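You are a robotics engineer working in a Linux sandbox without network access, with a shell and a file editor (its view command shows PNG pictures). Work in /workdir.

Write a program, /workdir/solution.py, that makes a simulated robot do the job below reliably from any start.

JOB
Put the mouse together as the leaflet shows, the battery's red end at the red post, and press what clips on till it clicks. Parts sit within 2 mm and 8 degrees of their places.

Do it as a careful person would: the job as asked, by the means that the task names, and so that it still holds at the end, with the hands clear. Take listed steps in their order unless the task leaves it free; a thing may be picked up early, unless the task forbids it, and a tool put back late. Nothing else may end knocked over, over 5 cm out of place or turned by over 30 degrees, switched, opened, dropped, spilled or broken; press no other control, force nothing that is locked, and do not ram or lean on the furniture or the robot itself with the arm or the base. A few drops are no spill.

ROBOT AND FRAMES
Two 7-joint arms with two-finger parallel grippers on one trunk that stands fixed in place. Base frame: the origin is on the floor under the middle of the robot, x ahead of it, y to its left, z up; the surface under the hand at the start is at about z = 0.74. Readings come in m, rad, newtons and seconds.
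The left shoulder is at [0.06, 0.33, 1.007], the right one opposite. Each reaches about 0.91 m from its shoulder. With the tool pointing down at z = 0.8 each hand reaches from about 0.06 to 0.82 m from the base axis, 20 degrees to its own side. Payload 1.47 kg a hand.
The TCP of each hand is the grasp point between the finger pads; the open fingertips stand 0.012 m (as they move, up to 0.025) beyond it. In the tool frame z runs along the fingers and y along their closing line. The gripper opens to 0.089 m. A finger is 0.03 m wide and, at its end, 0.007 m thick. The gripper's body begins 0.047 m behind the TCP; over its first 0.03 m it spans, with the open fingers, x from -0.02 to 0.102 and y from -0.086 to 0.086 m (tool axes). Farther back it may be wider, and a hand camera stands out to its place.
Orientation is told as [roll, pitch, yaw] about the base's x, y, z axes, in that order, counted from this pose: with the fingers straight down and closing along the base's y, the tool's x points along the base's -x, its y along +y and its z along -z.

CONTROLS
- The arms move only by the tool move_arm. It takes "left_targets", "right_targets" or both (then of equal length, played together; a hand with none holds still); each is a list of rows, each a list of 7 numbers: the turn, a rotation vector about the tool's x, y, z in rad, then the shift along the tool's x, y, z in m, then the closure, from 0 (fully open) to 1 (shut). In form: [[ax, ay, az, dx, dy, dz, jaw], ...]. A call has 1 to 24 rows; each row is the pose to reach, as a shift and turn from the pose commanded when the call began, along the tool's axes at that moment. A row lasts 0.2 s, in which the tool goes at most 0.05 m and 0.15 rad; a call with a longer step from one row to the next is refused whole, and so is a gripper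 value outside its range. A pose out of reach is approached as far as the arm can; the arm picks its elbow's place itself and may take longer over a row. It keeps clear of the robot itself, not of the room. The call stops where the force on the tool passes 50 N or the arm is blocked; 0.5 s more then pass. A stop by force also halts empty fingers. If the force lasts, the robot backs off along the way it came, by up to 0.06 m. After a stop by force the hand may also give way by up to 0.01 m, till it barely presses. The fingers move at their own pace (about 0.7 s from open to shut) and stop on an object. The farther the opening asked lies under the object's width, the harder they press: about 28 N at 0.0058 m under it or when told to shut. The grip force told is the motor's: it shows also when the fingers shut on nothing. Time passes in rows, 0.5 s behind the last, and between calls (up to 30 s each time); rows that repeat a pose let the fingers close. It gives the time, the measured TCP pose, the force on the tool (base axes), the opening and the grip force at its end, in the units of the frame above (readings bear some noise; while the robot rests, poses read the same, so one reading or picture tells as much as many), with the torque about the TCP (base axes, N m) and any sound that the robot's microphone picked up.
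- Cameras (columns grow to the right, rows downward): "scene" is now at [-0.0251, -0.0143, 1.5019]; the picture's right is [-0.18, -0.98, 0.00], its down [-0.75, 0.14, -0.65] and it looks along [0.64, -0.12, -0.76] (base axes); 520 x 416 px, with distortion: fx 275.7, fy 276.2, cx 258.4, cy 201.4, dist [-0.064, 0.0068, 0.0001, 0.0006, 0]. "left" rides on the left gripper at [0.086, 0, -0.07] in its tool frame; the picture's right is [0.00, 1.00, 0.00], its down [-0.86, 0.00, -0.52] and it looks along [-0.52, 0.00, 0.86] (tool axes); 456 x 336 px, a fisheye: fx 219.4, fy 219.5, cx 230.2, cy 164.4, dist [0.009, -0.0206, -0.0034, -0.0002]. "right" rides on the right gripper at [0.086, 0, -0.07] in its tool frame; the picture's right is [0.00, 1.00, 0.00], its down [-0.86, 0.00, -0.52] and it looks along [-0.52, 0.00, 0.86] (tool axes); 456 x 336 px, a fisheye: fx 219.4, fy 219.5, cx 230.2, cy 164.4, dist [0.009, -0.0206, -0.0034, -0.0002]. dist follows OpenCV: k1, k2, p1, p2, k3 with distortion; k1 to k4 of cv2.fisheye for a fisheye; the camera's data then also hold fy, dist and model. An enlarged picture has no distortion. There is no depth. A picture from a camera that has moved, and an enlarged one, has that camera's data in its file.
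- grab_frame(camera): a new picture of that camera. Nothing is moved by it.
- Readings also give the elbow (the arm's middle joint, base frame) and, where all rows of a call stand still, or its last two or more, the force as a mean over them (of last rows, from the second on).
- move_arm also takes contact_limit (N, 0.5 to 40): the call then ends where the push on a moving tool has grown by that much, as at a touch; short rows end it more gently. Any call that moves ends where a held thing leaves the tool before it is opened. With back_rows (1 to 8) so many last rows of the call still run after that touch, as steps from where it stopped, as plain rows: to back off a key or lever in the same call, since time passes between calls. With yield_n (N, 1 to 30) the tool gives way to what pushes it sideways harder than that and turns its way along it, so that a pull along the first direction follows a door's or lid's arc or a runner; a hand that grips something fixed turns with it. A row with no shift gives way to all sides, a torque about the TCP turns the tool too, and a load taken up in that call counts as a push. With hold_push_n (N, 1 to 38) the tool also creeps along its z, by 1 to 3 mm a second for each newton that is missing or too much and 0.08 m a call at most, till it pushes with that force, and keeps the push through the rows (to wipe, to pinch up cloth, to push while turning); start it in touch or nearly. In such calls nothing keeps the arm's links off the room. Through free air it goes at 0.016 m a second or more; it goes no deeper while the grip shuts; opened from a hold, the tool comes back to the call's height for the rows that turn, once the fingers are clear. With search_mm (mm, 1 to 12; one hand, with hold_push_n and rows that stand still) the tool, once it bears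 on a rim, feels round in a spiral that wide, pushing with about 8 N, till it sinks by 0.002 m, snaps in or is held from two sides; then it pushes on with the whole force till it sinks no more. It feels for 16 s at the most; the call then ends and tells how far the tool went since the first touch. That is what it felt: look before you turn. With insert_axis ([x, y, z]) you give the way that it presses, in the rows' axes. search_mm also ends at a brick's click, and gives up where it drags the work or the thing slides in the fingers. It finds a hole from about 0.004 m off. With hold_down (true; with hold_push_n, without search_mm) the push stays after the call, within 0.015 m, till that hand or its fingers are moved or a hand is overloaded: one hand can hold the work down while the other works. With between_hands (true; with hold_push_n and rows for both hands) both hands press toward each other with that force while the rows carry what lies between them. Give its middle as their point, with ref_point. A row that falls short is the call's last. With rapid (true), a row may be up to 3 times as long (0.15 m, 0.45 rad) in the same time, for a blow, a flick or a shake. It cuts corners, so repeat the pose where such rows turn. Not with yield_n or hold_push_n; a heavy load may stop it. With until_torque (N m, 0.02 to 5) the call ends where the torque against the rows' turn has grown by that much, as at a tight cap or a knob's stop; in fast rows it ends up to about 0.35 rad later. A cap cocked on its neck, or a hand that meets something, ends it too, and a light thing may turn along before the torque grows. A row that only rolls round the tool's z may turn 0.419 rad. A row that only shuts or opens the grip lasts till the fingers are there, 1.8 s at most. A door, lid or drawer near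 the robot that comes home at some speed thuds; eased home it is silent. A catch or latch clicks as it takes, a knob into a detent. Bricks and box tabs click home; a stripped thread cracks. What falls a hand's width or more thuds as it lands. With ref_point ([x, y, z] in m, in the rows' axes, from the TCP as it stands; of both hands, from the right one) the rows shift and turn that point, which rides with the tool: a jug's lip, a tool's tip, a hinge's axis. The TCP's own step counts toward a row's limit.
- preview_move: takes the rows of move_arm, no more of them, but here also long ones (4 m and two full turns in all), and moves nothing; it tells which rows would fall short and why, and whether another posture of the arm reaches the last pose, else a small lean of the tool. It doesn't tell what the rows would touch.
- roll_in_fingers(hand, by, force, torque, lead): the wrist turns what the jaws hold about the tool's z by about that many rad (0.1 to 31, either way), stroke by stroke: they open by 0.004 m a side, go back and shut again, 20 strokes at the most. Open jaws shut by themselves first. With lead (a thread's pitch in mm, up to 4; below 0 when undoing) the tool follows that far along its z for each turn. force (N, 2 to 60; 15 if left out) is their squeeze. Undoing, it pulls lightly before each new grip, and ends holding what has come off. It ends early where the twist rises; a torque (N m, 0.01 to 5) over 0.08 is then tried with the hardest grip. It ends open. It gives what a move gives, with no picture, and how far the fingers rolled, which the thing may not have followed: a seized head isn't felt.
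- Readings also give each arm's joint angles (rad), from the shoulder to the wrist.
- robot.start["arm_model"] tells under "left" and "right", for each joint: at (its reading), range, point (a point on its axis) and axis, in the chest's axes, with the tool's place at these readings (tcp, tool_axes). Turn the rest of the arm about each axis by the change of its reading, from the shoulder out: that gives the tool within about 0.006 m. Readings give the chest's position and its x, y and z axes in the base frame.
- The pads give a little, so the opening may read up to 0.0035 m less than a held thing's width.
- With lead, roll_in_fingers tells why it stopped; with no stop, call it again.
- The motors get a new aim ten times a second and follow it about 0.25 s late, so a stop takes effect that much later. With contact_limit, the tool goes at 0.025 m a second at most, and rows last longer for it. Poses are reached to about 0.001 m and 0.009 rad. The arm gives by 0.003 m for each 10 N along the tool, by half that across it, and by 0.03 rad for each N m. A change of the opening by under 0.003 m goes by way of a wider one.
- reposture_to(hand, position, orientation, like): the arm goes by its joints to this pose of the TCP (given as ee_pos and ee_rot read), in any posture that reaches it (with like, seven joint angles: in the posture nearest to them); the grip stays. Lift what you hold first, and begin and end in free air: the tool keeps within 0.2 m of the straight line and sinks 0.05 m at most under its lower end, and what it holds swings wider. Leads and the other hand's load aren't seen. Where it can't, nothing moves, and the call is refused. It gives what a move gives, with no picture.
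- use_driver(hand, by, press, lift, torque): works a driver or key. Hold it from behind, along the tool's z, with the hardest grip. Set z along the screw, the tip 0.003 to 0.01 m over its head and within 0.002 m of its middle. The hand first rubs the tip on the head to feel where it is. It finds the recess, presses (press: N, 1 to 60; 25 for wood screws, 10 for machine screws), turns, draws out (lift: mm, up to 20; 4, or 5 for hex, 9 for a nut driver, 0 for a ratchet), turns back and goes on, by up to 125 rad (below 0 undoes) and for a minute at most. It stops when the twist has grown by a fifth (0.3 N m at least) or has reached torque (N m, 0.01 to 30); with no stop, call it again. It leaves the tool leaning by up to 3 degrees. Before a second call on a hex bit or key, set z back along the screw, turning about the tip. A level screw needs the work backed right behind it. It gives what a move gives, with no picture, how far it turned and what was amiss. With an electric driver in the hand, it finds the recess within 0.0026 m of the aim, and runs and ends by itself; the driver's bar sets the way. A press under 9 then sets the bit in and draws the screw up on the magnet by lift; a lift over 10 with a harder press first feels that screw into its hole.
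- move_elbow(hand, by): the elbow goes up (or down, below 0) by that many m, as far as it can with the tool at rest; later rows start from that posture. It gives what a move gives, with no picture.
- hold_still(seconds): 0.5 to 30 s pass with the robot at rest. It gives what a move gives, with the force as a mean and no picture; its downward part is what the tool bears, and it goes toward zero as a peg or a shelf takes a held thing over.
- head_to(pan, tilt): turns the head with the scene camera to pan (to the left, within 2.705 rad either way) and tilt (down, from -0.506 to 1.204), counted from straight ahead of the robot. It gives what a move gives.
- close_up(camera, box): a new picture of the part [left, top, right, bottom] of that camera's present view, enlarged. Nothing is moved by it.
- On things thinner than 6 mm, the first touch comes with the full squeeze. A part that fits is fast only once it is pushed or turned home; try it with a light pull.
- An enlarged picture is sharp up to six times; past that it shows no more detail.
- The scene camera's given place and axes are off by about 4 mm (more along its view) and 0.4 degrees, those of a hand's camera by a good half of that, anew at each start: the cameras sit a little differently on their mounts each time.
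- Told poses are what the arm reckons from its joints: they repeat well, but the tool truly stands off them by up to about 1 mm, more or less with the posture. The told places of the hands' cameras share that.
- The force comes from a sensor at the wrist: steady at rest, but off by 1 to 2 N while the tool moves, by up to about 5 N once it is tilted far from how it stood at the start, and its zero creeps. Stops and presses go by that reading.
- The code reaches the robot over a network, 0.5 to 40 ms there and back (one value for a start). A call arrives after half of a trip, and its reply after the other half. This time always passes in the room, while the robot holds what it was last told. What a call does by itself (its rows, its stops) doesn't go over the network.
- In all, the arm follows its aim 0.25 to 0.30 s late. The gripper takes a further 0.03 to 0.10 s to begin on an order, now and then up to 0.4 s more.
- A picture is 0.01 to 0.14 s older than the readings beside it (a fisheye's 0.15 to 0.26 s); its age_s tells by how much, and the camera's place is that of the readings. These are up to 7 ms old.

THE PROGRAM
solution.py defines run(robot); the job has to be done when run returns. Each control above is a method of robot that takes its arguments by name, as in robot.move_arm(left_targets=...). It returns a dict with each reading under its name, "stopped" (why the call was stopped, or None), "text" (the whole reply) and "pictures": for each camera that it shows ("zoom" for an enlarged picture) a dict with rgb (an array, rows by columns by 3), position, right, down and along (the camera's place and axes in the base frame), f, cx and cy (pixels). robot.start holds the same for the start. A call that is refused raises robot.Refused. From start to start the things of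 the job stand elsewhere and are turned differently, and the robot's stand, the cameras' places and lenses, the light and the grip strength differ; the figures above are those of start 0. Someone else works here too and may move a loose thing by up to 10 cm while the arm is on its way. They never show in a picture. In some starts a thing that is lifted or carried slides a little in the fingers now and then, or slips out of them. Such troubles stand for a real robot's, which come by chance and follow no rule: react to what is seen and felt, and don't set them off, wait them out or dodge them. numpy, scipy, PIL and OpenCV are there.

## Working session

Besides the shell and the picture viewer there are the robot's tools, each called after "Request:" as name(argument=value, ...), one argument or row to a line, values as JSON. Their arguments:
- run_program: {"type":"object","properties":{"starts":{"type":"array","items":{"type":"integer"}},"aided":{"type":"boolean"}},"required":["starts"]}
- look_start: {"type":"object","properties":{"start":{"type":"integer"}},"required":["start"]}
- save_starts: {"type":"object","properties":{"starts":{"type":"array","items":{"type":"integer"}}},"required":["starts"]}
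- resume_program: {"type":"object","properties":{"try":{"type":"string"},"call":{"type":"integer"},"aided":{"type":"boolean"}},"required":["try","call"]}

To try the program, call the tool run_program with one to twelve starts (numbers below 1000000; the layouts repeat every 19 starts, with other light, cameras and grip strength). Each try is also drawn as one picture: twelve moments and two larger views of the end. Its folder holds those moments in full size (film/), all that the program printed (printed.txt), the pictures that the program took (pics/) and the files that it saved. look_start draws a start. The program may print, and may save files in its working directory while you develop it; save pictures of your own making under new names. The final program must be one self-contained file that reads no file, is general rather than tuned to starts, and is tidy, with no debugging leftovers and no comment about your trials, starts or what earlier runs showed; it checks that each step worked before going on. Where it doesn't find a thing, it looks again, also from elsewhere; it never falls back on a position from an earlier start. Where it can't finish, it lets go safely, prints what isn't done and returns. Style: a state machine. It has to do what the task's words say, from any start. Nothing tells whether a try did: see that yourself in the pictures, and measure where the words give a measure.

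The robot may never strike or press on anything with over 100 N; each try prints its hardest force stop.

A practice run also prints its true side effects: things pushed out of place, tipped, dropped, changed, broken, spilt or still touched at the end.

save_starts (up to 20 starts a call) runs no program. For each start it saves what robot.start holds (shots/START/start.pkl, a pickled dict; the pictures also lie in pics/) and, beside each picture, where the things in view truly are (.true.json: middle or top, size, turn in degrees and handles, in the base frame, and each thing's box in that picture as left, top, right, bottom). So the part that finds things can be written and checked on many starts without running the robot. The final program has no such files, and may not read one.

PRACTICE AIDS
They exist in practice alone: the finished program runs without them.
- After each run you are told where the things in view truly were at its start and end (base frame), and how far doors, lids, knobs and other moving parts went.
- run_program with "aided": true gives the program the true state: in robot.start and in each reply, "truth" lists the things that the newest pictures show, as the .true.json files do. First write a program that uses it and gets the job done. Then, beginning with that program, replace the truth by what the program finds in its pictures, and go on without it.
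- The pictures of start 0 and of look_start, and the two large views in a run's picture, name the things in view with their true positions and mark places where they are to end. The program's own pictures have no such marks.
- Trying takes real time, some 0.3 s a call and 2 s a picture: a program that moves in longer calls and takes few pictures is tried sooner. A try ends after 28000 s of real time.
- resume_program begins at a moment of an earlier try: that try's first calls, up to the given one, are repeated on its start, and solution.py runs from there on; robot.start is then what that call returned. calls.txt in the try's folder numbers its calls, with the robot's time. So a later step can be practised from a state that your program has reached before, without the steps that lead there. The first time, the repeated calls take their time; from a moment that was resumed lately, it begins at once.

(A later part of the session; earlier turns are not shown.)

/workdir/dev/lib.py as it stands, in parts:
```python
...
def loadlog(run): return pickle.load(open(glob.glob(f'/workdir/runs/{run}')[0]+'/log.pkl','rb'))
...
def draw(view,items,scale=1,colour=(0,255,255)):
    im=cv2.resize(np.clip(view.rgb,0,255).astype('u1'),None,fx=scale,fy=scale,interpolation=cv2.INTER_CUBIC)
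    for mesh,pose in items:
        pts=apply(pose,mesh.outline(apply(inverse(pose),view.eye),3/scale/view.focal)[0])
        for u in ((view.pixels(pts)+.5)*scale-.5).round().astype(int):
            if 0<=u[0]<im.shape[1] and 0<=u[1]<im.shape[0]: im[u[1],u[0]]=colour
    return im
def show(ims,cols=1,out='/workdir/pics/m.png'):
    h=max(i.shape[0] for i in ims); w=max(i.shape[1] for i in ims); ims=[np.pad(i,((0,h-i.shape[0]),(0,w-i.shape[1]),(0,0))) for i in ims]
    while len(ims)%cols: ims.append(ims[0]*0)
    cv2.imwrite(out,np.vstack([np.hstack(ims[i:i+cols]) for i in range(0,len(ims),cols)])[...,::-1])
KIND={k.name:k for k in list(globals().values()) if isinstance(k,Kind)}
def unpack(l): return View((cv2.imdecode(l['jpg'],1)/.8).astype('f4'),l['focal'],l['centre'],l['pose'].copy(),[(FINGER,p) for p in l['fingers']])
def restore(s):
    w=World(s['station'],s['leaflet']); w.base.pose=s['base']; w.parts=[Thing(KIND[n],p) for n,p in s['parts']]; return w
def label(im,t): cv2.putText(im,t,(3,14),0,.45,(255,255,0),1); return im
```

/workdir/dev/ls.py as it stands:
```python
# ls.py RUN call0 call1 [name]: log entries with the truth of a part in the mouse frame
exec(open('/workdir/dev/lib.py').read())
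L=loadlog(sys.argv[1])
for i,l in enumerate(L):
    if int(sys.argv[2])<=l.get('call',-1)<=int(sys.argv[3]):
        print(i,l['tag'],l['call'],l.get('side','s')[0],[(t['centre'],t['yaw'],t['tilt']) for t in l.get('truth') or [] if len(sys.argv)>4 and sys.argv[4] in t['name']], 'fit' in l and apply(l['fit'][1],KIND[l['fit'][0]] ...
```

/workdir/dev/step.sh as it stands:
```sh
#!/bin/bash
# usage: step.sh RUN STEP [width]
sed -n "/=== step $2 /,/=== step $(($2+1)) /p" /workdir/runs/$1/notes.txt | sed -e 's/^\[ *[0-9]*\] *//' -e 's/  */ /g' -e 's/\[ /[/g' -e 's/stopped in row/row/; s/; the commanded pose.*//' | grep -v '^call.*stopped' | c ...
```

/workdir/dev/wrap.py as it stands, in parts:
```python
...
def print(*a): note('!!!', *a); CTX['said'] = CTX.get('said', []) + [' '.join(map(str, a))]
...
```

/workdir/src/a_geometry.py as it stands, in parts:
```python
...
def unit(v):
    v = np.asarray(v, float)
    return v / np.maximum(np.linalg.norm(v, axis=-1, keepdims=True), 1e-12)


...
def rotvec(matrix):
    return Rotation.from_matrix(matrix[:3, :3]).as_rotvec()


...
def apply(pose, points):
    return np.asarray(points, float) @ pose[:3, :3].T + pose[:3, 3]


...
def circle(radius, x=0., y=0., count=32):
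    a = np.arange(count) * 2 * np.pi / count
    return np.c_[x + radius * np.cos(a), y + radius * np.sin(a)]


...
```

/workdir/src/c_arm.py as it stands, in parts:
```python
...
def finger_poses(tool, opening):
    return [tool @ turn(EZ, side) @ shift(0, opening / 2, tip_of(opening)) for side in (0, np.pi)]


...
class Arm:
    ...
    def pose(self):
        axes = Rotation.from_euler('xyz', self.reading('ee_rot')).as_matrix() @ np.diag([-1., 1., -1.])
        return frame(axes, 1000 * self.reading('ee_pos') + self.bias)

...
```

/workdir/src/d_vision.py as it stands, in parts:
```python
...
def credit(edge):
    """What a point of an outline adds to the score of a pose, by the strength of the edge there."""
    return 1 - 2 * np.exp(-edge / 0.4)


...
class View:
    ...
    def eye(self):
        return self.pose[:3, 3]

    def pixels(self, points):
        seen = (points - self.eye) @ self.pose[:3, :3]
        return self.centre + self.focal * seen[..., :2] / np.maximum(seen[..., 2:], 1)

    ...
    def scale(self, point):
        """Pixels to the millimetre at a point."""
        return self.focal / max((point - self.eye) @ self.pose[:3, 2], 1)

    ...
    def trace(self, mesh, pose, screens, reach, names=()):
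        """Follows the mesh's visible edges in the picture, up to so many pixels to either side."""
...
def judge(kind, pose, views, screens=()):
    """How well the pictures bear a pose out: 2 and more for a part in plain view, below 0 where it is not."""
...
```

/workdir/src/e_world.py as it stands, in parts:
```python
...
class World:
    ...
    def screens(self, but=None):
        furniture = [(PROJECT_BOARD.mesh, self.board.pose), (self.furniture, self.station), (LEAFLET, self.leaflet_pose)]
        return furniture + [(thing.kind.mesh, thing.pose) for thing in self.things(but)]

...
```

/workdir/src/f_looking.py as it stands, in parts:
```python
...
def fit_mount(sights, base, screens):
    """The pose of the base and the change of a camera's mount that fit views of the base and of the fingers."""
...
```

View /workdir/pics/m.png

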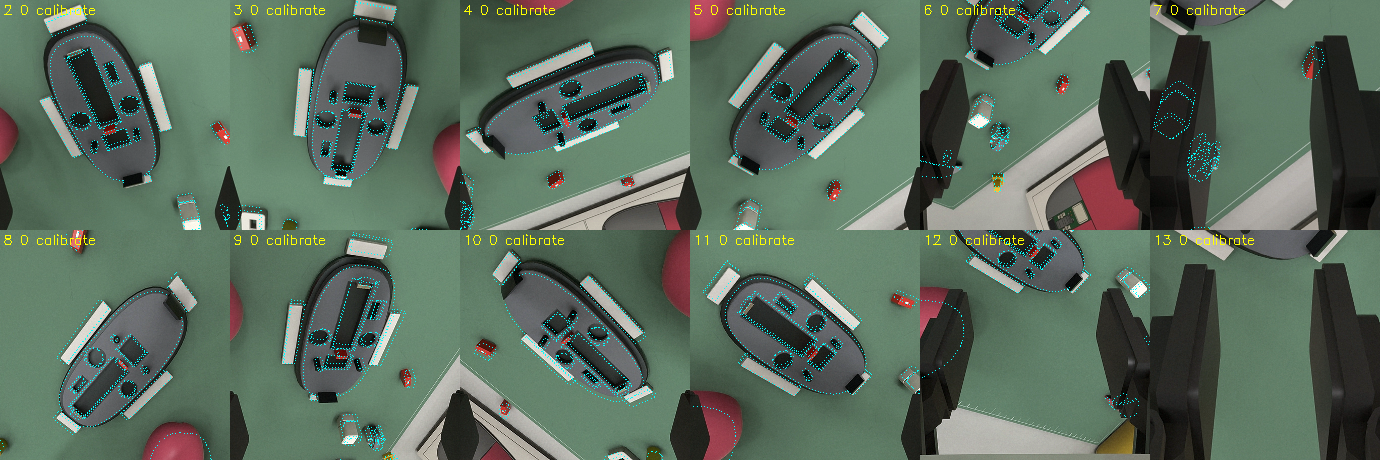

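```bash
cd /workdir; cat > dev/t13.py <<'E'
# redo the calibration offline: t13.py RUN side
exec(open('/workdir/dev/lib.py').read())
def sights_of(L, side):
    C=[l for l in L if 'calibrate' in l['tag'] and l.get('side')==side][-6:]
    w=restore(C[0]['world']); V=[unpack(l) for l in C]
    S=[(v,BASE.mesh,None) for v in V[:4]]+[(v,FINGER,f) for v,l in zip(V[4:],C[4:]) for f in finger_poses(l['tool'],l['opening'])]
    return w,V,S,C
if __name__=='__main__':
    L=loadlog(sys.argv[1]); w,V,S,C=sights_of(L,sys.argv[2])
    print('prior',w.base.pose[:3,3])
    base=w.base.pose; tot=np.eye(4)
    for k in range(3):
        base,ch=fit_mount(S,base,w.screens(w.base)); tot=tot@ch
        print(base[:3,3],rotvec(base)/DEG,'mount',tot[:3,3],rotvec(tot)/DEG,[round(float(judge(BASE,base,[v]).score),1) for v in V[:4]])
        if k==0: ims=[draw(v,[(BASE.mesh,base)] if i<4 else [(FINGER,f) for f in finger_poses(C[i]['tool'],C[i]['opening'])],440/v.rgb.shape[1]) for i,v in enumerate(V)]
    for v in V[:4]: print(unit(base[:3,3]-v.eye), v.pose[:3,0])
    show(ims,3)
E
python dev/t13.py 031_start34 right; sed -n '/^def slide/,/^def /p' src/d_vision.py
```

```text
prior [672.99 -46.23 749.28]
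[667.62 -46.69 752.42] [ -0.02  -0.01 -89.92] mount [ 1.12 -0.33  3.9 ] [-0.22 -0.28 -0.1 ] [3.9, 5.0, 5.0, 6.5]
[667.63 -46.7  752.46] [  0.04  -0.13 -89.92] mount [ 1.12 -0.39  3.89] [-0.25 -0.28 -0.1 ] [4.0, 5.0, 5.4, 6.6]
[667.63 -46.7  752.45] [  0.09  -0.21 -89.91] mount [ 1.11 -0.47  3.89] [-0.27 -0.27 -0.11] [3.9, 4.9, 5.4, 6.6]
[-0.21 -0.47 -0.86] [ 0.94 -0.34 -0.01]
[-0.11  0.49 -0.86] [-0.99 -0.17 -0.  ]
[ 0.66 -0.09 -0.74] [0.32 0.92 0.21]
[ 0.29 -0.39 -0.87] [ 0.77  0.64 -0.  ]
def slide(view, mesh, pose, screens, reach):
    """The shift across the line of sight, up to so many millimetres, that lays the mesh's edges best on the picture's."""
    middle = apply(pose, mesh.centre)
    zoom = min(1., 20 / reach / view.scale(middle))
    crop = view.cropped((view.size - 1) / 2, zoom, int(view.size.max() * zoom / 2))
    points, tangents, _ = mesh.outline(apply(inverse(pose), view.eye), 2 / crop.focal)
    shown = view.shows(apply(pose, points), screens)
    if not shown.any():
        return np.zeros(3)
    pixels, normals = crop.project(pose, points[shown], tangents[shown])
    steps = int(reach * crop.scale(middle)) + 1
    maps = np.pad(crop.edge_maps(), ((0, 0), (steps + 1, steps + 1), (steps + 1, steps + 1)))
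    windows = np.lib.stride_tricks.sliding_window_view(maps, (2 * steps + 1, 2 * steps + 1), (1, 2))
    x, y = np.round(pixels).astype(int).T + 1
    scores = np.tensordot(shares(2 * pixels, normals), windows[sixteenths(normals) % 8, y, x], 1)
    row, column = divmod(scores.argmax(), 2 * steps + 1)
    return view.pose[:3, :2] @ (np.array([column, row]) - steps) / crop.scale(middle)


def robust_step(rows, offsets, strengths, spreads, drift, width):
```

```bash
cd /workdir; cat > dev/t14.py <<'E'
exec(open('/workdir/dev/t13.py').read().split('if __name__')[0])
for run,side in [a.split(':') for a in sys.argv[1:]]:
    L=loadlog(run); w,V,S,C=sights_of(L,side)
    base,ch=fit_mount(S,w.base.pose,w.screens(w.base)); print(run,side,base[:3,3],ch[:3,3])
    for v in V[:4]:
        p=fit(BASE.mesh,base,[v],(3,3,3,.002,.002,.01),(5,4,3,3,3),wobble=.001); d=p[:3,3]-base[:3,3]
        print('   world',d,'cam',d@v.pose[:3,:3],'%.1f'%judge(BASE,p,[v]).score)
    for v,l in zip(V[4:],C[4:]):
        print('   fingers',[((fit(FINGER,f,[v],(3,3,3,.001,.001,.001),(5,4,3,3),wobble=.001)[:3,3]-f[:3,3])@v.pose[:3,:3]).round(2) for f in finger_poses(l['tool'],l['opening'])])
E
python dev/t14.py 031_start34:right 031_start34:left 031_start27:right 031_start21:right; python dev/ls.py 031_start34 0 145 receiver | tail -22
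```

```text
031_start34 right [667.62 -46.69 752.42] [ 1.12 -0.33  3.9 ]
   world [0.21 0.16 0.22] cam [ 0.14 -0.08 -0.3 ] 4.8
   world [ 0.08 -0.   -0.23] cam [-0.07 -0.13  0.19] 5.8
   world [-0.31  0.2   0.17] cam [ 0.12 -0.16 -0.36] 6.6
   world [-0.15 -0.12  0.24] cam [-0.19  0.12 -0.2 ] 7.1
   fingers [array([0.5 , 0.56, 1.17]), array([-0.49,  0.46,  1.03])]
   fingers [array([0.2 , 0.49, 1.31]), array([-0.22,  0.46,  1.28])]
031_start34 left [666.31 -48.66 750.96] [-0.09 -0.56 -2.64]
   world [-0.09 -0.11 -0.26] cam [ 0.13 -0.15  0.22] 7.4
   world [-0.    0.18 -0.02] cam [ 0.03 -0.14 -0.1 ] 7.2
   world [ 0.1  -0.11  0.01] cam [-0.15 -0.02  0.03] 8.2
   world [0.04 0.13 0.29] cam [ 0.02  0.03 -0.32] 6.3
   fingers [array([ 0.13, -0.01,  0.14]), array([-0.42,  0.36,  0.88])]
   fingers [array([0.19, 0.34, 1.11]), array([-0.21,  0.36,  1.19])]
031_start27 right [666.77 -47.91 750.98] [-1.67  2.33  0.28]
   world [0.14 0.19 0.05] cam [-0.06 -0.17 -0.16] 3.9
   world [-0.06 -0.07 -0.04] cam [ 0.04 -0.09 -0.01] 5.3
   world [-0.18 -0.14  0.06] cam [-0.2   0.07 -0.11] 4.0
   world [0.03 0.28 0.48] cam [ 0.07  0.02 -0.56] 3.8
   fingers [array([0.61, 0.57, 1.41]), array([-0.44,  0.45,  1.2 ])]
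   fingers [array([0.31, 0.49, 1.49]), array([-0.2 ,  0.47,  1.61])]
031_start21 right [667.73 -98.55 751.76] [ 1.09 -0.15  0.1 ]
   world [ 0.07 -0.16 -0.05] cam [0.13 0.07 0.1 ] 4.7
   world [-0.    0.32 -0.65] cam [-0.03 -0.07  0.71] 5.2
   world [ 0.04 -0.05  0.1 ] cam [-0.01  0.11 -0.04] 4.5
   world [-0.02 -0.02 -0.07] cam [-0.03 -0.03  0.06] 5.0
   fingers [array([ 0.01,  0.03, -0.02]), array([-0.45,  0.28,  0.78])]
   fingers [array([0.19, 0.47, 1.31]), array([-0.26,  0.44,  1.4 ])]
14 0 locate 53 l [([0.548, 0.164, 0.759], 49.0, 0)] [548.8 165.4 760.9]
15 0 locate 56 l [([0.548, 0.164, 0.759], 49.0, 0)] [548.8 165.4 760.9]
16 0 take 60 r [([0.548, 0.164, 0.759], 49.0, 0)] [548.3 165.6 761. ]
17 0 carry 67 r [([0.681, -0.019, 0.799], 90.0, 1)] [681.3 -17.8 799.9]
18 0 carry 68 r [([0.681, -0.019, 0.799], 90.0, 1)] [667.6 -46.6 762. ]
19 0 check 75 r [([0.681, -0.018, 0.763], 90.0, 0)] [682.  -17.5 765.3]
20 0 check 78 r [([0.681, -0.018, 0.763], 90.0, 0)] [682.  -17.5 765.3]
21 1 locate 81 l [([0.681, -0.018, 0.763], 90.0, 0)] [691.2 147.7 759.4]
22 1 locate 84 l [([0.681, -0.018, 0.763], 90.0, 0)] [691.2 147.7 759.4]
23 1 take 88 l [([0.681, -0.018, 0.763], 90.0, 0)] [690.8 148.  759.4]
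24 1 carry 96 l [([0.681, -0.018, 0.763], 90.0, 0)] [668.3 -25.4 809.5]
25 1 carry 97 l [([0.681, -0.018, 0.763], 90.0, 0)] [667.5 -47.  762. ]
26 1 check 104 l [([0.681, -0.019, 0.763], 90.0, 0)] [668.1 -26.  769. ]
27 1 check 107 l [([0.681, -0.019, 0.763], 90.0, 0)] [668.1 -26.  769. ]
28 1 check 116 l [([0.681, -0.02, 0.763], 90.0, 0)] [668.1 -26.4 762.7]
29 1 check 119 l [([0.681, -0.02, 0.763], 90.0, 0)] [668.1 -26.4 762.7]
30 2 locate 121 l [([0.681, -0.02, 0.763], 90.0, 0)] [701.8  80.2 760.9]
31 2 locate 124 l [([0.681, -0.02, 0.763], 90.0, 0)] [701.8  80.2 760.9]
32 2 take 128 l [([0.681, -0.02, 0.763], 90.0, 0)] [701.9  79.9 761. ]
33 2 carry 135 l [([0.681, -0.02, 0.763], 90.0, 0)] [684.1 -42.3 800.1]
34 2 carry 136 l [([0.681, -0.02, 0.763], 90.0, 0)] [667.7 -47.3 762. ]
35 2 check 143 l [([0.681, -0.019, 0.763], 92.0, 0)] [685.  -42.2 764.8]
```

```bash
cd /workdir; cat > dev/t15.py <<'E'
exec(open('/workdir/dev/lib.py').read())
L=loadlog(sys.argv[1]); B=None
for i,l in enumerate(L):
    if l.get('side')!=sys.argv[2] or l['call']>int(sys.argv[3]) or 'calibrate' in l['tag']: continue
    v=unpack(l); w=restore(l['world']); B=w.station if B is None else B
    if 'carry' in l['tag'] or 'take' in l['tag']:
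        if 'fit' in l and l['fit'][0] in ('base','circuit board'): continue
        print(i,l['tag'],l['call'],'fingers',[((fit(FINGER,f,[v],(3,3,3,.001,.001,.001),(12,8,5,4,3,3),v.screens,wobble=.001)[:3,3]-f[:3,3])@v.pose[:3,:3]).round(1) for f in finger_poses(l['tool'],l['opening'])])
    if 'check' in l['tag']:
        p=fit(BASE.mesh,B,[v],(3,3,3,.002,.002,.01),(14,10,7,5,4,3,3,3),w.screens(w.base),wobble=.001); d=p[:3,3]-B[:3,3]
        print(i,l['tag'],l['call'],'   base world',d.round(1),'cam',(d@v.pose[:3,:3]).round(1),'%.1f'%judge(BASE,p,[v],w.screens(w.base)).score)
E
python dev/t15.py 031_start34 right 420
```

```text
16 0 take 60 fingers [array([0.1, 0.5, 0.9]), array([-0. ,  0.5,  0.4])]
17 0 carry 67 fingers [array([-0.4,  0.5,  0.2]), array([0.5, 0.5, 0.2])]
19 0 check 75    base world [0.2 0.4 0.8] cam [ 0.3  0.1 -0.9] 5.4
20 0 check 78    base world [ 0.1 -0.1  0.2] cam [-0.  -0.  -0.3] 4.6
39 3 take 157 fingers [array([ 0. ,  0.1, -0. ]), array([-0.1,  0.2, -0. ])]
40 3 carry 166 fingers [array([-0.2,  0.5,  0.7]), array([0.2, 1. , 2.5])]
43 3 take 179 fingers [array([0.2, 0.5, 1.2]), array([-0.1,  0. ,  1.5])]
44 3 carry 186 fingers [array([-0.2,  0.5,  0.9]), array([-0. ,  1.5,  4.7])]
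46 3 check 195    base world [-0.2 -1.1 -1.5] cam [ 1.  -0.5  1.5] 4.8
47 3 check 198    base world [ 1.  -0.4 -2.2] cam [-0.6 -0.7  2.3] -1.7
48 3 check 206    base world [-0.5 -0.7 -1.2] cam [-0.6 -0.1  1.4] 4.5
49 3 check 209    base world [-1.1 -2.9  4.2] cam [ 0.3  0.5 -5.2] -0.6
50 3 check 218    base world [-0.5 -0.6 -0.9] cam [-0.6 -0.   1. ] 4.6
51 3 check 221    base world [-0.8 -2.5  4. ] cam [ 0.1  0.6 -4.7] -0.4
52 3 check 230    base world [-0.8 -0.3 -1.3] cam [-0.9 -0.6  1.2] 4.6
53 3 check 233    base world [-0.9 -2.7  4.1] cam [ 0.1  0.5 -5. ] -0.5
76 4 take 329 fingers [array([0.1, 0.5, 0.5]), array([-0.1,  0.5,  0.7])]
77 4 carry 337 fingers [array([-0.3,  0.5,  1.8]), array([0.2, 1.7, 4.6])]
79 4 carry 356 fingers [array([-0.3,  0.2,  1.1]), array([0.3, 0.5, 1.6])]
81 4 check 364    base world [-0.4 -0.1 -0.8] cam [ 0.4 -0.4  0.7] 4.8
82 4 check 367    base world [-0.1  0.2  0.5] cam [-0.1  0.1 -0.5] 4.0
88 5 check 395    base world [-0.3  0.2  0.7] cam [-0.2  0.1 -0.7] 4.1
89 5 check 397    base world [-0.1 -0.  -0.5] cam [ 0.1 -0.2  0.4] 2.6
92 6 take 406 fingers [array([ 0., -0., -0.]), array([-0.1,  0.4,  0.6])]
93 6 carry 416 fingers [array([-0.2,  1. ,  2.1]), array([0.2, 1.6, 3.2])]
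```

```bash
cd /workdir; python dev/ls.py 031_start26 255 276 circuit; python dev/ls.py 031_start26 388 405 circuit; dev/step.sh 031_start26 6; grep -h "carry circuit\|carry base\|carry lens" runs/031_*/notes.txt | awk '{k=$0; sub(/.*sight /,"",k); split(k,a," "); s=$0; sub(/.*score /,"",s); split(s,b," "); printf "%s:%s ", a[1], b[1]}' | tr ' ' '\n' | sort -t: -k1,1n -k2,2g | awk -F: '{if($1!=p){printf "\n%s:",$1; p=$1}; printf " %s",$2}'
```

```text
64 6 carry 260 l [([0.667, -0.027, 0.768], -90.0, 0)] [678.6 -31.  798.7]
65 6 carry 261 l [([0.667, -0.027, 0.768], -90.0, 0)] [666.1 -27.5 767.6]
66 6 check 269 l [([0.664, -0.03, 0.774], -90.0, 17)] [679.2 -31.8 765.3]
67 6 check 271 l [([0.664, -0.03, 0.774], -90.0, 17)] [679.2 -31.8 765.3]
68 6 check 274 l [([0.664, -0.03, 0.774], -90.0, 17)] [679.2 -31.8 765.3]
69 6 check 276 l [([0.664, -0.03, 0.774], -90.0, 17)] [679.2 -31.8 765.3]
92 7 carry 390 r [([0.664, -0.03, 0.774], -91.0, 17)] [653.2 -30.7 799.1]
93 7 carry 391 r [([0.664, -0.03, 0.774], -91.0, 17)] [666.3 -27.1 767.7]
94 7 check 402 r [([0.668, -0.026, 0.768], -90.0, 0)] [654.1 -30.5 766.1]
95 7 check 405 r [([0.668, -0.026, 0.768], -90.0, 0)] [654.1 -30.5 766.1]
=== step 6 microswitch call 243
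located microswitch {2: 6.9} [-241.8 -35.43 0. ] e[-0. -0. -167.7] gap 0.00
plan l>SEAT c6.9 w12.7 lean 10/10 gaps [3.0, 1.4] lift 0
sight 6 take microswitch score 6.7 shift [-0.05 -0.03 0.05] turn [0.03 0.01 -0.32] open 18.4
free 255 miss [-0.16 0.29 -0.17] F [-0.5 -1. -0.2] 4.0 floor 4.4
sight 6 carry microswitch score 5.0 shift [-0.18 -0.11 -0.35] turn [0. 1.69 -0.12] open 13.0
sight 6 carry circuit board score 5.0 shift [0.03 -0.77 0.07] turn [-0. -0. -0.09] open 13.0
free 263 miss [0.7 -0.04 1.05] F [-0.6 -0.4 1.9] 4.0 floor 15.0 finger 0.9 circuit board [41.4 12.9 13.8] box0
call 264 heard 'snap'
free 264 miss [0.4 0.16 2.45] F [-0.8 -1.3 3.5] 5.0 floor 14.2 finger 0.2 circuit board [41.4 13.5 13.8] box0
NOT inspected {2: -2.1, 3: -2.3, 4: -3.1} [0.38 0.06 -0.51] [-0.23 0.07 0.05]
=== step 7 microswitch call 276
 3.3 3.3 3.5 3.7 3.8 4.6 4.7 4.9 5.0 5.1 5.9 6.6
1: 4.5 4.6 4.7 4.8 5.0 5.1 5.2 5.3 5.7 6.1 6.2 6.2
2: 1.2 1.4 1.7 1.8 2.0 2.1 2.4 2.4 2.6 2.6 2.8 3.3
3: 2.3 2.8 3.4 4.0 4.2 4.4 4.4 4.5 4.7 4.8 4.9 5.0 5.2 5.3 5.5
4: 1.8 1.8 1.8 2.0 2.1 2.1 2.1 2.1 2.1 2.9 2.9 3.0 3.1 3.2 4.5 4.5 4.9 5.0 5.0 5.2 5.3 5.3 5.3 5.6 5.9 6.0 6.0 6.1 6.1
5: 2.8 3.1 3.2 3.2 3.3 3.3 3.5 3.6 3.6 3.7 3.8 3.8 3.9 4.1 4.1 4.2 4.3 4.3 4.3 4.4 4.4 4.5 4.7 4.8
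6: 3.7 4.4 4.5 4.7 5.0 5.0 5.5 5.6 5.6 5.7 5.8 6.0
7: -13.3 -6.6 6.3 7.4 9.5 10.0 10.3 10.7 10.8 11.0 11.2 11.3
8: 2.9 4.8 8.0 8.3 8.7 9.1 9.1 9.1 9.3 9.4 9.7
9: 1.6 2.0 2.2 2.2 2.3 2.4 2.4 2.4 2.6 2.6 2.6
10: -0.3 -0.1 -0.1 0.1 0.1 0.4 0.5 0.5 0.6 1.1 1.2
11: 0.8 0.9 1.2 1.2 1.4 1.6 1.7 1.9 2.1 2.1 2.3
12: 0.5 0.6 0.7 0.7 0.9 1.3 2.1 2.1 2.2 2.3 2.5
```

```bash
cd /workdir; grep -h "located scroll" runs/031_*/notes.txt | sed 's/.*wheel //; s/}.*//' | tr '\n' ' '; python dev/ls.py 031_start23 322 408 wheel | cut -c1-30 | tr '\n' ';'; sed -n '1,/^def slide/p' src/d_vision.py
```

```text
{2: 0.9, 3: 0.6, 4: 1.0 {2: 0.9, 3: 1.2 {2: 1.8 {2: 1.2, 3: 0.8, 4: 0.6 {2: 1.4 {2: 0.7, 3: 0.5, 4: 1.0 {2: 0.5, 3: 0.2, 4: 0.8 {2: 0.7, 3: 0.6, 4: 0.6 {2: 0.8, 3: 0.5, 4: 0.9 {2: 0.5, 3: 0.6, 4: 0.9 {2: 0.4, 3: 0.9, 4: 1.1 {2: 1.1, 3: 1.1 {2: -0.0, 3: 0.4, 4: 0.6 {2: 1.5 {2: 1.2, 3: 1.3 79 7 check 322 l [] [703.6  19;80 8 locate 325 r [([0.782, -0;81 8 locate 327 r [([0.782, -0;82 8 locate 330 r [([0.782, -0;83 8 take 334 r [([0.782, -0.0;84 8 carry 342 r [([0.582, 0.0;85 8 locate 350 l [([0.583, 0.;86 8 locate 353 l [([0.583, 0.;87 8 take 356 l [([0.583, 0.04;88 8 locate 361 l [([0.583, 0.;89 8 locate 364 l [([0.583, 0.;90 8 locate 367 l [([0.583, 0.;91 8 locate 369 l [([0.583, 0.;92 8 take 372 l [([0.583, 0.04;93 8 locate 377 l [([0.583, 0.;94 8 locate 380 l [([0.583, 0.;95 8 take 386 r [([0.583, 0.04;96 8 carry 394 r [([0.717, 0.0;97 8 carry 395 r [([0.717, 0.0;98 8 check 402 r [([0.717, 0.0;99 8 check 405 r [([0.717, 0.0;100 8 check 408 r [([0.717, 0.;

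# ---------------------------------------------------------------- pictures

MAT_COLOUR = np.array([96., 125., 103.])
COARSE_RADIUS, COARSE_REACH = 20, 14

Trace = collections.namedtuple('Trace', 'points pixels normals offsets strengths shares')
Guess = collections.namedtuple('Guess', 'pose score')


def mat_pixels(rgb):
    red, green, blue = rgb.astype('f4').transpose(2, 0, 1)
    return (green > 1.12 * red) & (green > 1.12 * blue) & (green < 1.55 * red) & (green > 30)


def blurred(image, sigma):
    return cv2.GaussianBlur(image, (0, 0), sigma)


def sampled(image, pixels):
    """The image's values at an array (rows by columns by 2) of pixels."""
    pixels = pixels.astype('f4')
    return cv2.remap(image, pixels[..., 0], pixels[..., 1], cv2.INTER_LINEAR, borderMode=cv2.BORDER_REPLICATE)


def sixteenths(directions):
    return np.round(np.arctan2(directions[:, 1], directions[:, 0]) * 8 / np.pi).astype(int) % 16


def credit(edge):
    """What a point of an outline adds to the score of a pose, by the strength of the edge there."""
    return 1 - 2 * np.exp(-edge / 0.4)


def fitting(inside, outside):
    """By how much the paint on its two sides strengthens or weakens a rim."""
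    return 0.45 + inside * (1.05 - 0.55 * outside) - 0.2 * outside


def shares(pixels, normals):
    """Weights by which edges that run too close together in the picture count as one."""
    if len(pixels) < 2:
        return np.ones(len(pixels))
    a, b = cKDTree(pixels).query_pairs(3.5, output_type='ndarray').T
    overlap = (1 - np.linalg.norm(pixels[a] - pixels[b], axis=1) / 4) * 1.5 * (normals[a] * normals[b]).sum(1) ** 2
    return 1 / (1 + np.bincount(np.r_[a, b], np.r_[overlap, overlap], len(pixels)))


def visible(points, eye, screens):
    """Which points lie behind none of the screens, given as (mesh, pose)."""
    shown, rays = np.ones(len(points), bool), unit(points - eye)
    for mesh, pose in screens:
        middle = apply(pose, mesh.centre) - eye
        near = shown & (middle @ middle - (rays @ middle) ** 2 < mesh.radius ** 2)
        if near.any():
            shown[near] = ~mesh.hides(apply(inverse(pose), points[near]), apply(inverse(pose), eye), 0.8)
    return shown


class View:
    """A picture without distortion, with the pose of its camera and what of the robot is in its way."""

    def __init__(self, rgb, focal, centre, pose, screens=()):
        self.rgb, self.focal, self.centre, self.pose, self.screens = rgb, focal, np.array(centre), pose, list(screens)
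        self.colours = blurred(rgb, 0.8)
        self.image = 22 * np.sqrt(self.colours + 15)
        self.size = np.array(rgb.shape[1::-1])
        self.grain = 0.5 + 0.5 * np.median(np.linalg.norm(self.image[::4, 2::4] - self.image[::4, :-2:4], axis=2))
        self.paints, self.telling = {}, np.ones(rgb.shape[:2], 'f4')

    @property
    def eye(self):
        return self.pose[:3, 3]

    def pixels(self, points):
        seen = (points - self.eye) @ self.pose[:3, :3]
        return self.centre + self.focal * seen[..., :2] / np.maximum(seen[..., 2:], 1)

    def on_level(self, pixels, height):
        """Where the rays through the pixels come to a height."""
        rays = ((pixels - self.centre) / self.focal) @ self.pose[:3, :2].T + self.pose[:3, 2]
        return self.eye + rays * (height - self.eye[2]) / np.minimum(rays[..., 2:], -1e-3)

    def scale(self, point):
        """Pixels to the millimetre at a point."""
        return self.focal / max((point - self.eye) @ self.pose[:3, 2], 1)

    def within(self, pixels, border=3):
        return ((pixels > border) & (pixels < self.size - 1 - border)).all(-1)

    def cropped(self, pixel, zoom, half):
        image = blurred(self.rgb, 0.4 / zoom) if zoom < 0.8 else self.rgb
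        grid = (np.mgrid[:2 * half + 1, :2 * half + 1].T - half) / zoom + pixel
        crop = View(sampled(image, grid), self.focal * zoom, (self.centre - pixel) * zoom + half, self.pose)
        crop.telling = sampled(self.telling, grid)
        return crop

    def discount(self, mesh, pose):
        """Marks the edges of a piece of furniture, which tell nothing of a part."""
        points = apply(pose, mesh.outline(apply(inverse(pose), self.eye), 2 / self.focal)[0])
        for point in points[self.within(self.pixels(points))]:
            cv2.circle(self.telling, np.round(self.pixels(point)).astype(int), int(3 + self.scale(point)), 0.3, -1)

    def paint(self, name):
        """How well each pixel matches a paint, from 0 to 1."""
        if name not in self.paints:
            red, green, blue = np.log(self.colours + 8).transpose(2, 0, 1)
            tones = red - green, blue - green, np.maximum(np.maximum(red, green), blue) - np.log(MAT_COLOUR[1] + 8)
            excess = sum((np.maximum(np.maximum(low - tone, tone - high), 0) / (0.02 + 0.15 * (high - low))) ** 2
                         for tone, (low, high) in zip(tones, PAINTS[name]))
            self.paints[name] = np.exp(-excess).astype('f4')
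        return self.paints[name]

    def strength(self, gradient):
        """A gradient as the strength of an edge, from 0 to 1."""
        above = np.maximum(gradient - self.grain, 0)
        return above / (above + 5)

    def gradients(self):
        """The squared gradient as a vector of twice its angle, in which the colours add up."""
        across, down = cv2.Sobel(self.image, -1, 1, 0) / 8, cv2.Sobel(self.image, -1, 0, 1) / 8
        return (across ** 2 - down ** 2).sum(2), 2 * (across * down).sum(2)

    def edge_maps(self):
        """The strength of the edges across each of eight directions."""
        straight, slanted = self.gradients()
        squares = (straight * np.cos(a) + slanted * np.sin(a) for a in np.arange(8) * np.pi / 4)
        return np.array([blurred(self.strength(np.sqrt(np.maximum(square, 0))), 1.1) for square in squares], 'f4')

    def project(self, pose, points, tangents):
        """Pixels of edge points, and the edges' normals in the picture (outward on a rim)."""
        pixels = self.pixels(apply(pose, points))
        along = unit(self.pixels(apply(pose, points + 0.01 * tangents)) - pixels)
        return pixels, np.c_[-along[:, 1], along[:, 0]]

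    def shows(self, points, screens):
        return self.within(self.pixels(points)) & visible(points, self.eye, [*screens, *self.screens])

    def trace(self, mesh, pose, screens, reach, names=()):
        """Follows the mesh's visible edges in the picture, up to so many pixels to either side."""
        points, tangents, paints = mesh.outline(apply(inverse(pose), self.eye), 4 / self.focal)
        shown = self.shows(apply(pose, points), screens)
        if not shown.any():
            return None
        pixels, normals = self.project(pose, points[shown], tangents[shown])
        steps = np.arange(-reach - 2, reach + 3)
        lines = pixels[:, None] + steps[:, None] * normals[:, None]
        profiles = np.mean([sampled(self.image, lines + k * normals[:, None, ::-1] * [-1, 1]) for k in (-1.5, 0, 1.5)], 0)
        slope = np.linalg.norm(profiles[:, 2:] - profiles[:, :-2], axis=2) / 2
        before, here, after = slope[:, :-2], slope[:, 1:-1], slope[:, 2:]
        peaks = (here >= before) & (here > after)
        offsets = steps[2:-2] + peaks * 0.5 * (before - after) / np.minimum(before - 2 * here + after, -1e-6)
        strengths, paints = peaks * self.strength(here), paints[shown]
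        side = normals[:, None] * max(2.5, 0.6 * self.scale(apply(pose, mesh.centre)))
        for k, name in enumerate(names):
            factors = fitting(*(sampled(self.paint(name), lines[:, 2:-2] + way * side) for way in (-1, 1)))
            strengths[paints == k] *= factors[paints == k]
        best = np.arange(len(pixels)), (strengths * np.exp(-2 * (offsets / reach) ** 2)).argmax(1)
        return Trace(apply(pose, points[shown]), pixels, normals, offsets[best], strengths[best],
                     shares(pixels, normals))

    def sensitivity(self, trace):
        """How far each edge point moves along its normal, in pixels, for each millimetre that it moves in space."""
        seen = (trace.points - self.eye) @ self.pose[:3, :3]
        inward = -(trace.normals * seen[:, :2]).sum(1) / seen[:, 2]
        return self.focal / seen[:, 2:] * np.c_[trace.normals, inward] @ self.pose[:3, :3].T


def slide(view, mesh, pose, screens, reach):
```

```bash
cd /workdir; cat > dev/cred.py <<'E'
# cred.py RUN cols zoom idx... : edges coloured by credit
exec(open('/workdir/dev/lib.py').read())
def credits(v,kind,pose,screens,size=440,name=''):
    c=v.pixels(apply(pose,kind.mesh.centre)); h=int(kind.mesh.radius*1.25*v.scale(apply(pose,kind.mesh.centre))); k=size/(2*h)
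    im=cv2.warpAffine(np.clip(v.rgb*1.15,0,255).astype('u1'),np.array([[k,0,size/2-k*c[0]],[0,k,size/2-k*c[1]]]),(size,size),flags=cv2.INTER_CUBIC)
    t=v.trace(kind.mesh,pose,screens,3,kind.paints); sc=v.scale(apply(pose,kind.mesh.centre))
    e=credit(t.strengths*np.exp(-0.5*(t.offsets/max(0.9,0.25*sc))**2))
    for p,x in zip((t.pixels-c)*k+size/2,e): cv2.circle(im,p.round().astype(int),1,(0,255,0) if x>.3 else (255,255,0) if x>-.3 else (255,0,0),-1)
    return label(im,'%s %.1f'%(name,judge(kind,pose,[v],screens).score))
if __name__=='__main__':
    L=loadlog(sys.argv[1]); ims=[]
    for i in map(int,sys.argv[3:]):
        l=L[i]; w=restore(l['world']); kind=KIND[l['fit'][0]]; me=next(p for p in w.parts if p.kind is kind)
        ims.append(credits(unpack(l),kind,l['fit'][1],w.screens(me),name=str(i)))
    show(ims,int(sys.argv[2]))
E
python dev/cred.py 031_start23 3 80 81 83 87 90 99
```

```text
(no output)
```

View /workdir/pics/m.png

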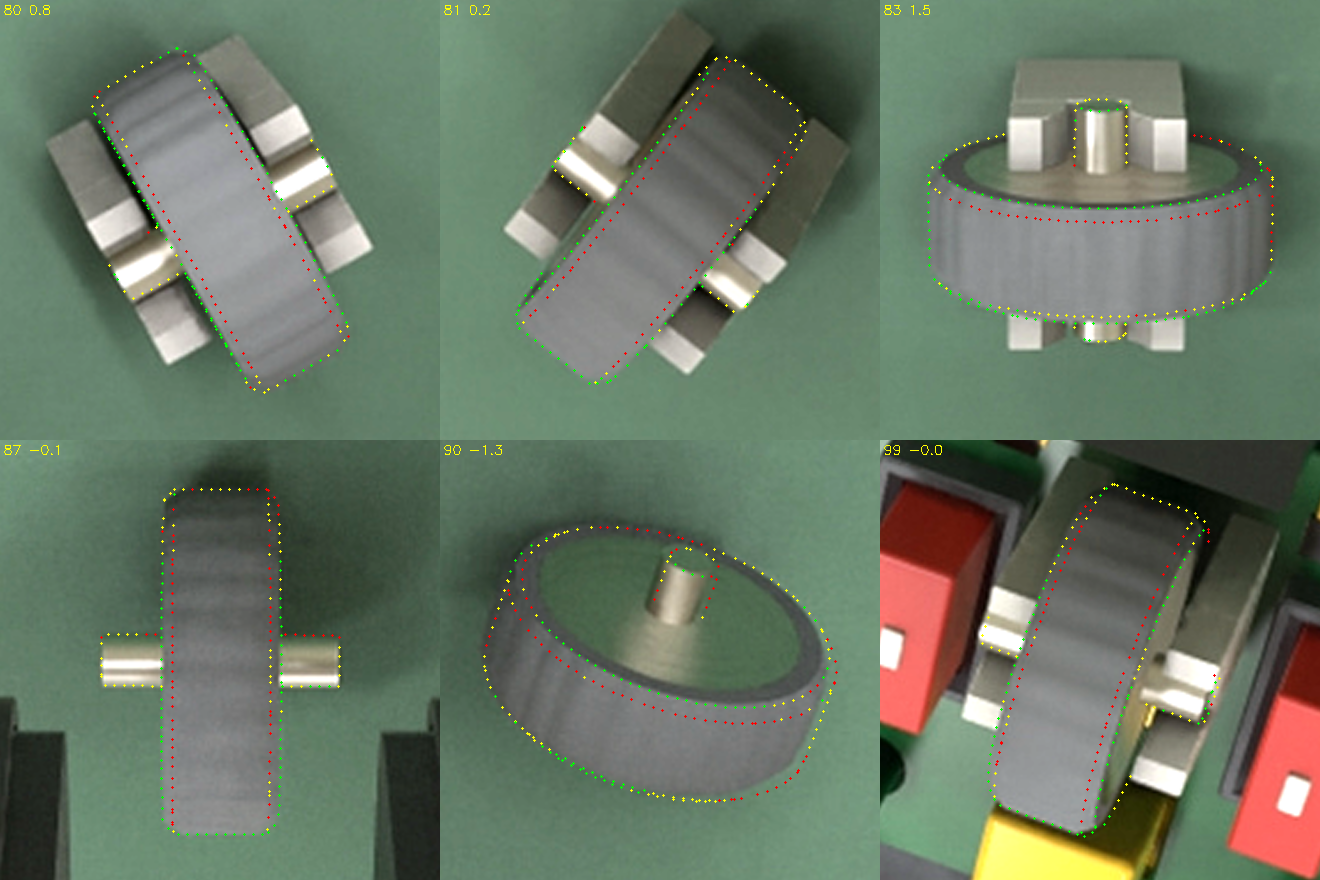

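```bash
cd /workdir; sed -n '/^class Mesh/,$p' src/a_geometry.py
```

```text
class Mesh:
    """Closed surfaces, and loops drawn on them, with the edges that a picture may show."""

    def __init__(self, surfaces, loops=()):
        points, triangles, paints, count = [], [], [], 0
        for p, t, paint in surfaces:
            points.append(p)
            triangles.append(t + count)
            paints.append(paint)
            count += len(p)
        self.triangles, self.paint = np.vstack(triangles), np.concatenate(paints)
        ends = self.triangles[:, [0, 1, 1, 2, 2, 0]].reshape(-1, 2)
        order = np.argsort(ends.min(1) * count + ends.max(1), kind='stable')
        edges, sides = ends[order[::2]], order.reshape(-1, 2) // 3
        drawn = []
        for loop in loops:
            i = count + np.arange(len(loop))
            drawn.append(np.c_[i, np.roll(i, -1)])
            points.append(loop)
            count += len(loop)
        self.points = np.vstack(points).astype(float)
        a, b, c = self.points[self.triangles].transpose(1, 0, 2)
        self.normals = unit(np.cross(b - a, c - a))
        keep = (self.paint[sides] != UNSEEN).all(1)
        self.edges, self.sides = edges[keep], sides[keep]
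        bend = (self.normals[self.sides[:, 0]] * self.normals[self.sides[:, 1]]).sum(1)
        self.crease = (bend < np.cos(35 * DEG)) | (self.paint[self.sides[:, 0]] != self.paint[self.sides[:, 1]])
        self.drawn = np.vstack(drawn) if drawn else np.zeros((0, 2), int)
        self.centre = (self.points.min(0) + self.points.max(0)) / 2
        self.radius = np.linalg.norm(self.points - self.centre, axis=1).max()
        self.hull = self.points[ConvexHull(self.points).vertices]
        self.sketches = {}

    def facing(self, eye):
        return ((eye - self.points[self.triangles[:, 0]]) * self.normals).sum(1) > 0

    def hides(self, points, eye, slack=0.4):
        """Which points lie behind the mesh as seen from the eye (all in the mesh's frame)."""
        hidden = np.zeros(len(points), bool)
        if not len(points):
            return hidden
        axes = rot(turn_between(EZ, points.mean(0) - eye))
        faces, rays = ((self.points - eye) @ axes)[self.triangles[self.facing(eye)]], (points - eye) @ axes
        flat, x, y = faces[..., :2] / np.maximum(faces[..., 2:], 1e-3), *(rays[:, :2] / np.maximum(rays[:, 2:], 1e-3)).T[..., None]
        unbounded = 1e9 * (faces[..., 2].min(1, keepdims=True) < 1)
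        low, high = flat.min(1) - unbounded, flat.max(1) + unbounded
        i, f = np.nonzero((x >= low[:, 0]) & (x <= high[:, 0]) & (y >= low[:, 1]) & (y <= high[:, 1]))
        planes = np.cross(faces[:, [2, 0, 1]], faces[:, [1, 2, 0]])
        parts = (planes[f] * rays[i, None]).sum(2)
        volumes = (planes[:, 0] * faces[:, 0]).sum(1)
        hidden[i[(parts > 0).all(1) & (volumes[f] < parts.sum(1) * (1 - slack / np.abs(rays[i, 2])))]] = True
        return hidden

    def outline(self, eye, spacing):
        """Evenly spread points on the edges seen from the eye, their directions, and for a rim the paint within it."""
        front = self.facing(eye)[self.sides]
        rim = front[:, 0] != front[:, 1]
        shown = rim | (self.crease & front[:, 0])
        ends = np.where(front[:, :1], self.edges, self.edges[:, ::-1])
        ends = self.points[np.vstack([ends[shown], self.drawn])]
        paint = np.where(rim, self.paint[np.where(front[:, 0], *self.sides.T)], NO_RIM)
        paint = np.r_[paint[shown], np.full(len(self.drawn), NO_RIM)]
        length = np.linalg.norm(unit(ends[:, 1] - eye) - unit(ends[:, 0] - eye), axis=1)
        k, points = spread_along(ends, length, spacing)
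        seen = ~self.hides(points, eye)
        return points[seen], unit(ends[k, 1] - ends[k, 0])[seen], paint[k][seen]

    def sketch(self, eye):
        """A rough outline, remembered for each direction of view."""
        key = tuple(np.round(unit(eye - self.centre) * 6).astype(int))
        if key not in self.sketches:
            direction = unit(np.add(key, (0.02, 0.03, 0.01)))
            self.sketches[key] = self.outline(self.centre + 20 * self.radius * direction, 1 / 200)
        return self.sketches[key]

    def cloud(self, spacing=1.):
        """Points on the surface, so far apart, and close together along its creases."""
        a, b, c = self.points[self.triangles].transpose(1, 0, 2)
        area = np.cumsum(np.linalg.norm(np.cross(b - a, c - a), axis=1) / 2)
        k = np.searchsorted(area, np.arange(0.5, area[-1], spacing ** 2))
        u, v = (np.arange(len(k))[:, None] * [0.7548777, 0.5698403] % 1).T
        u, v = np.where(u + v > 1, [1 - u, 1 - v], [u, v])[..., None]
        ends = self.points[self.edges[self.crease]]
        creases = spread_along(ends, np.linalg.norm(ends[:, 1] - ends[:, 0], axis=1), min(0.6 * spacing, 1.5))[1]
        return np.vstack([a[k] + u * (b - a)[k] + v * (c - a)[k], creases])
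```

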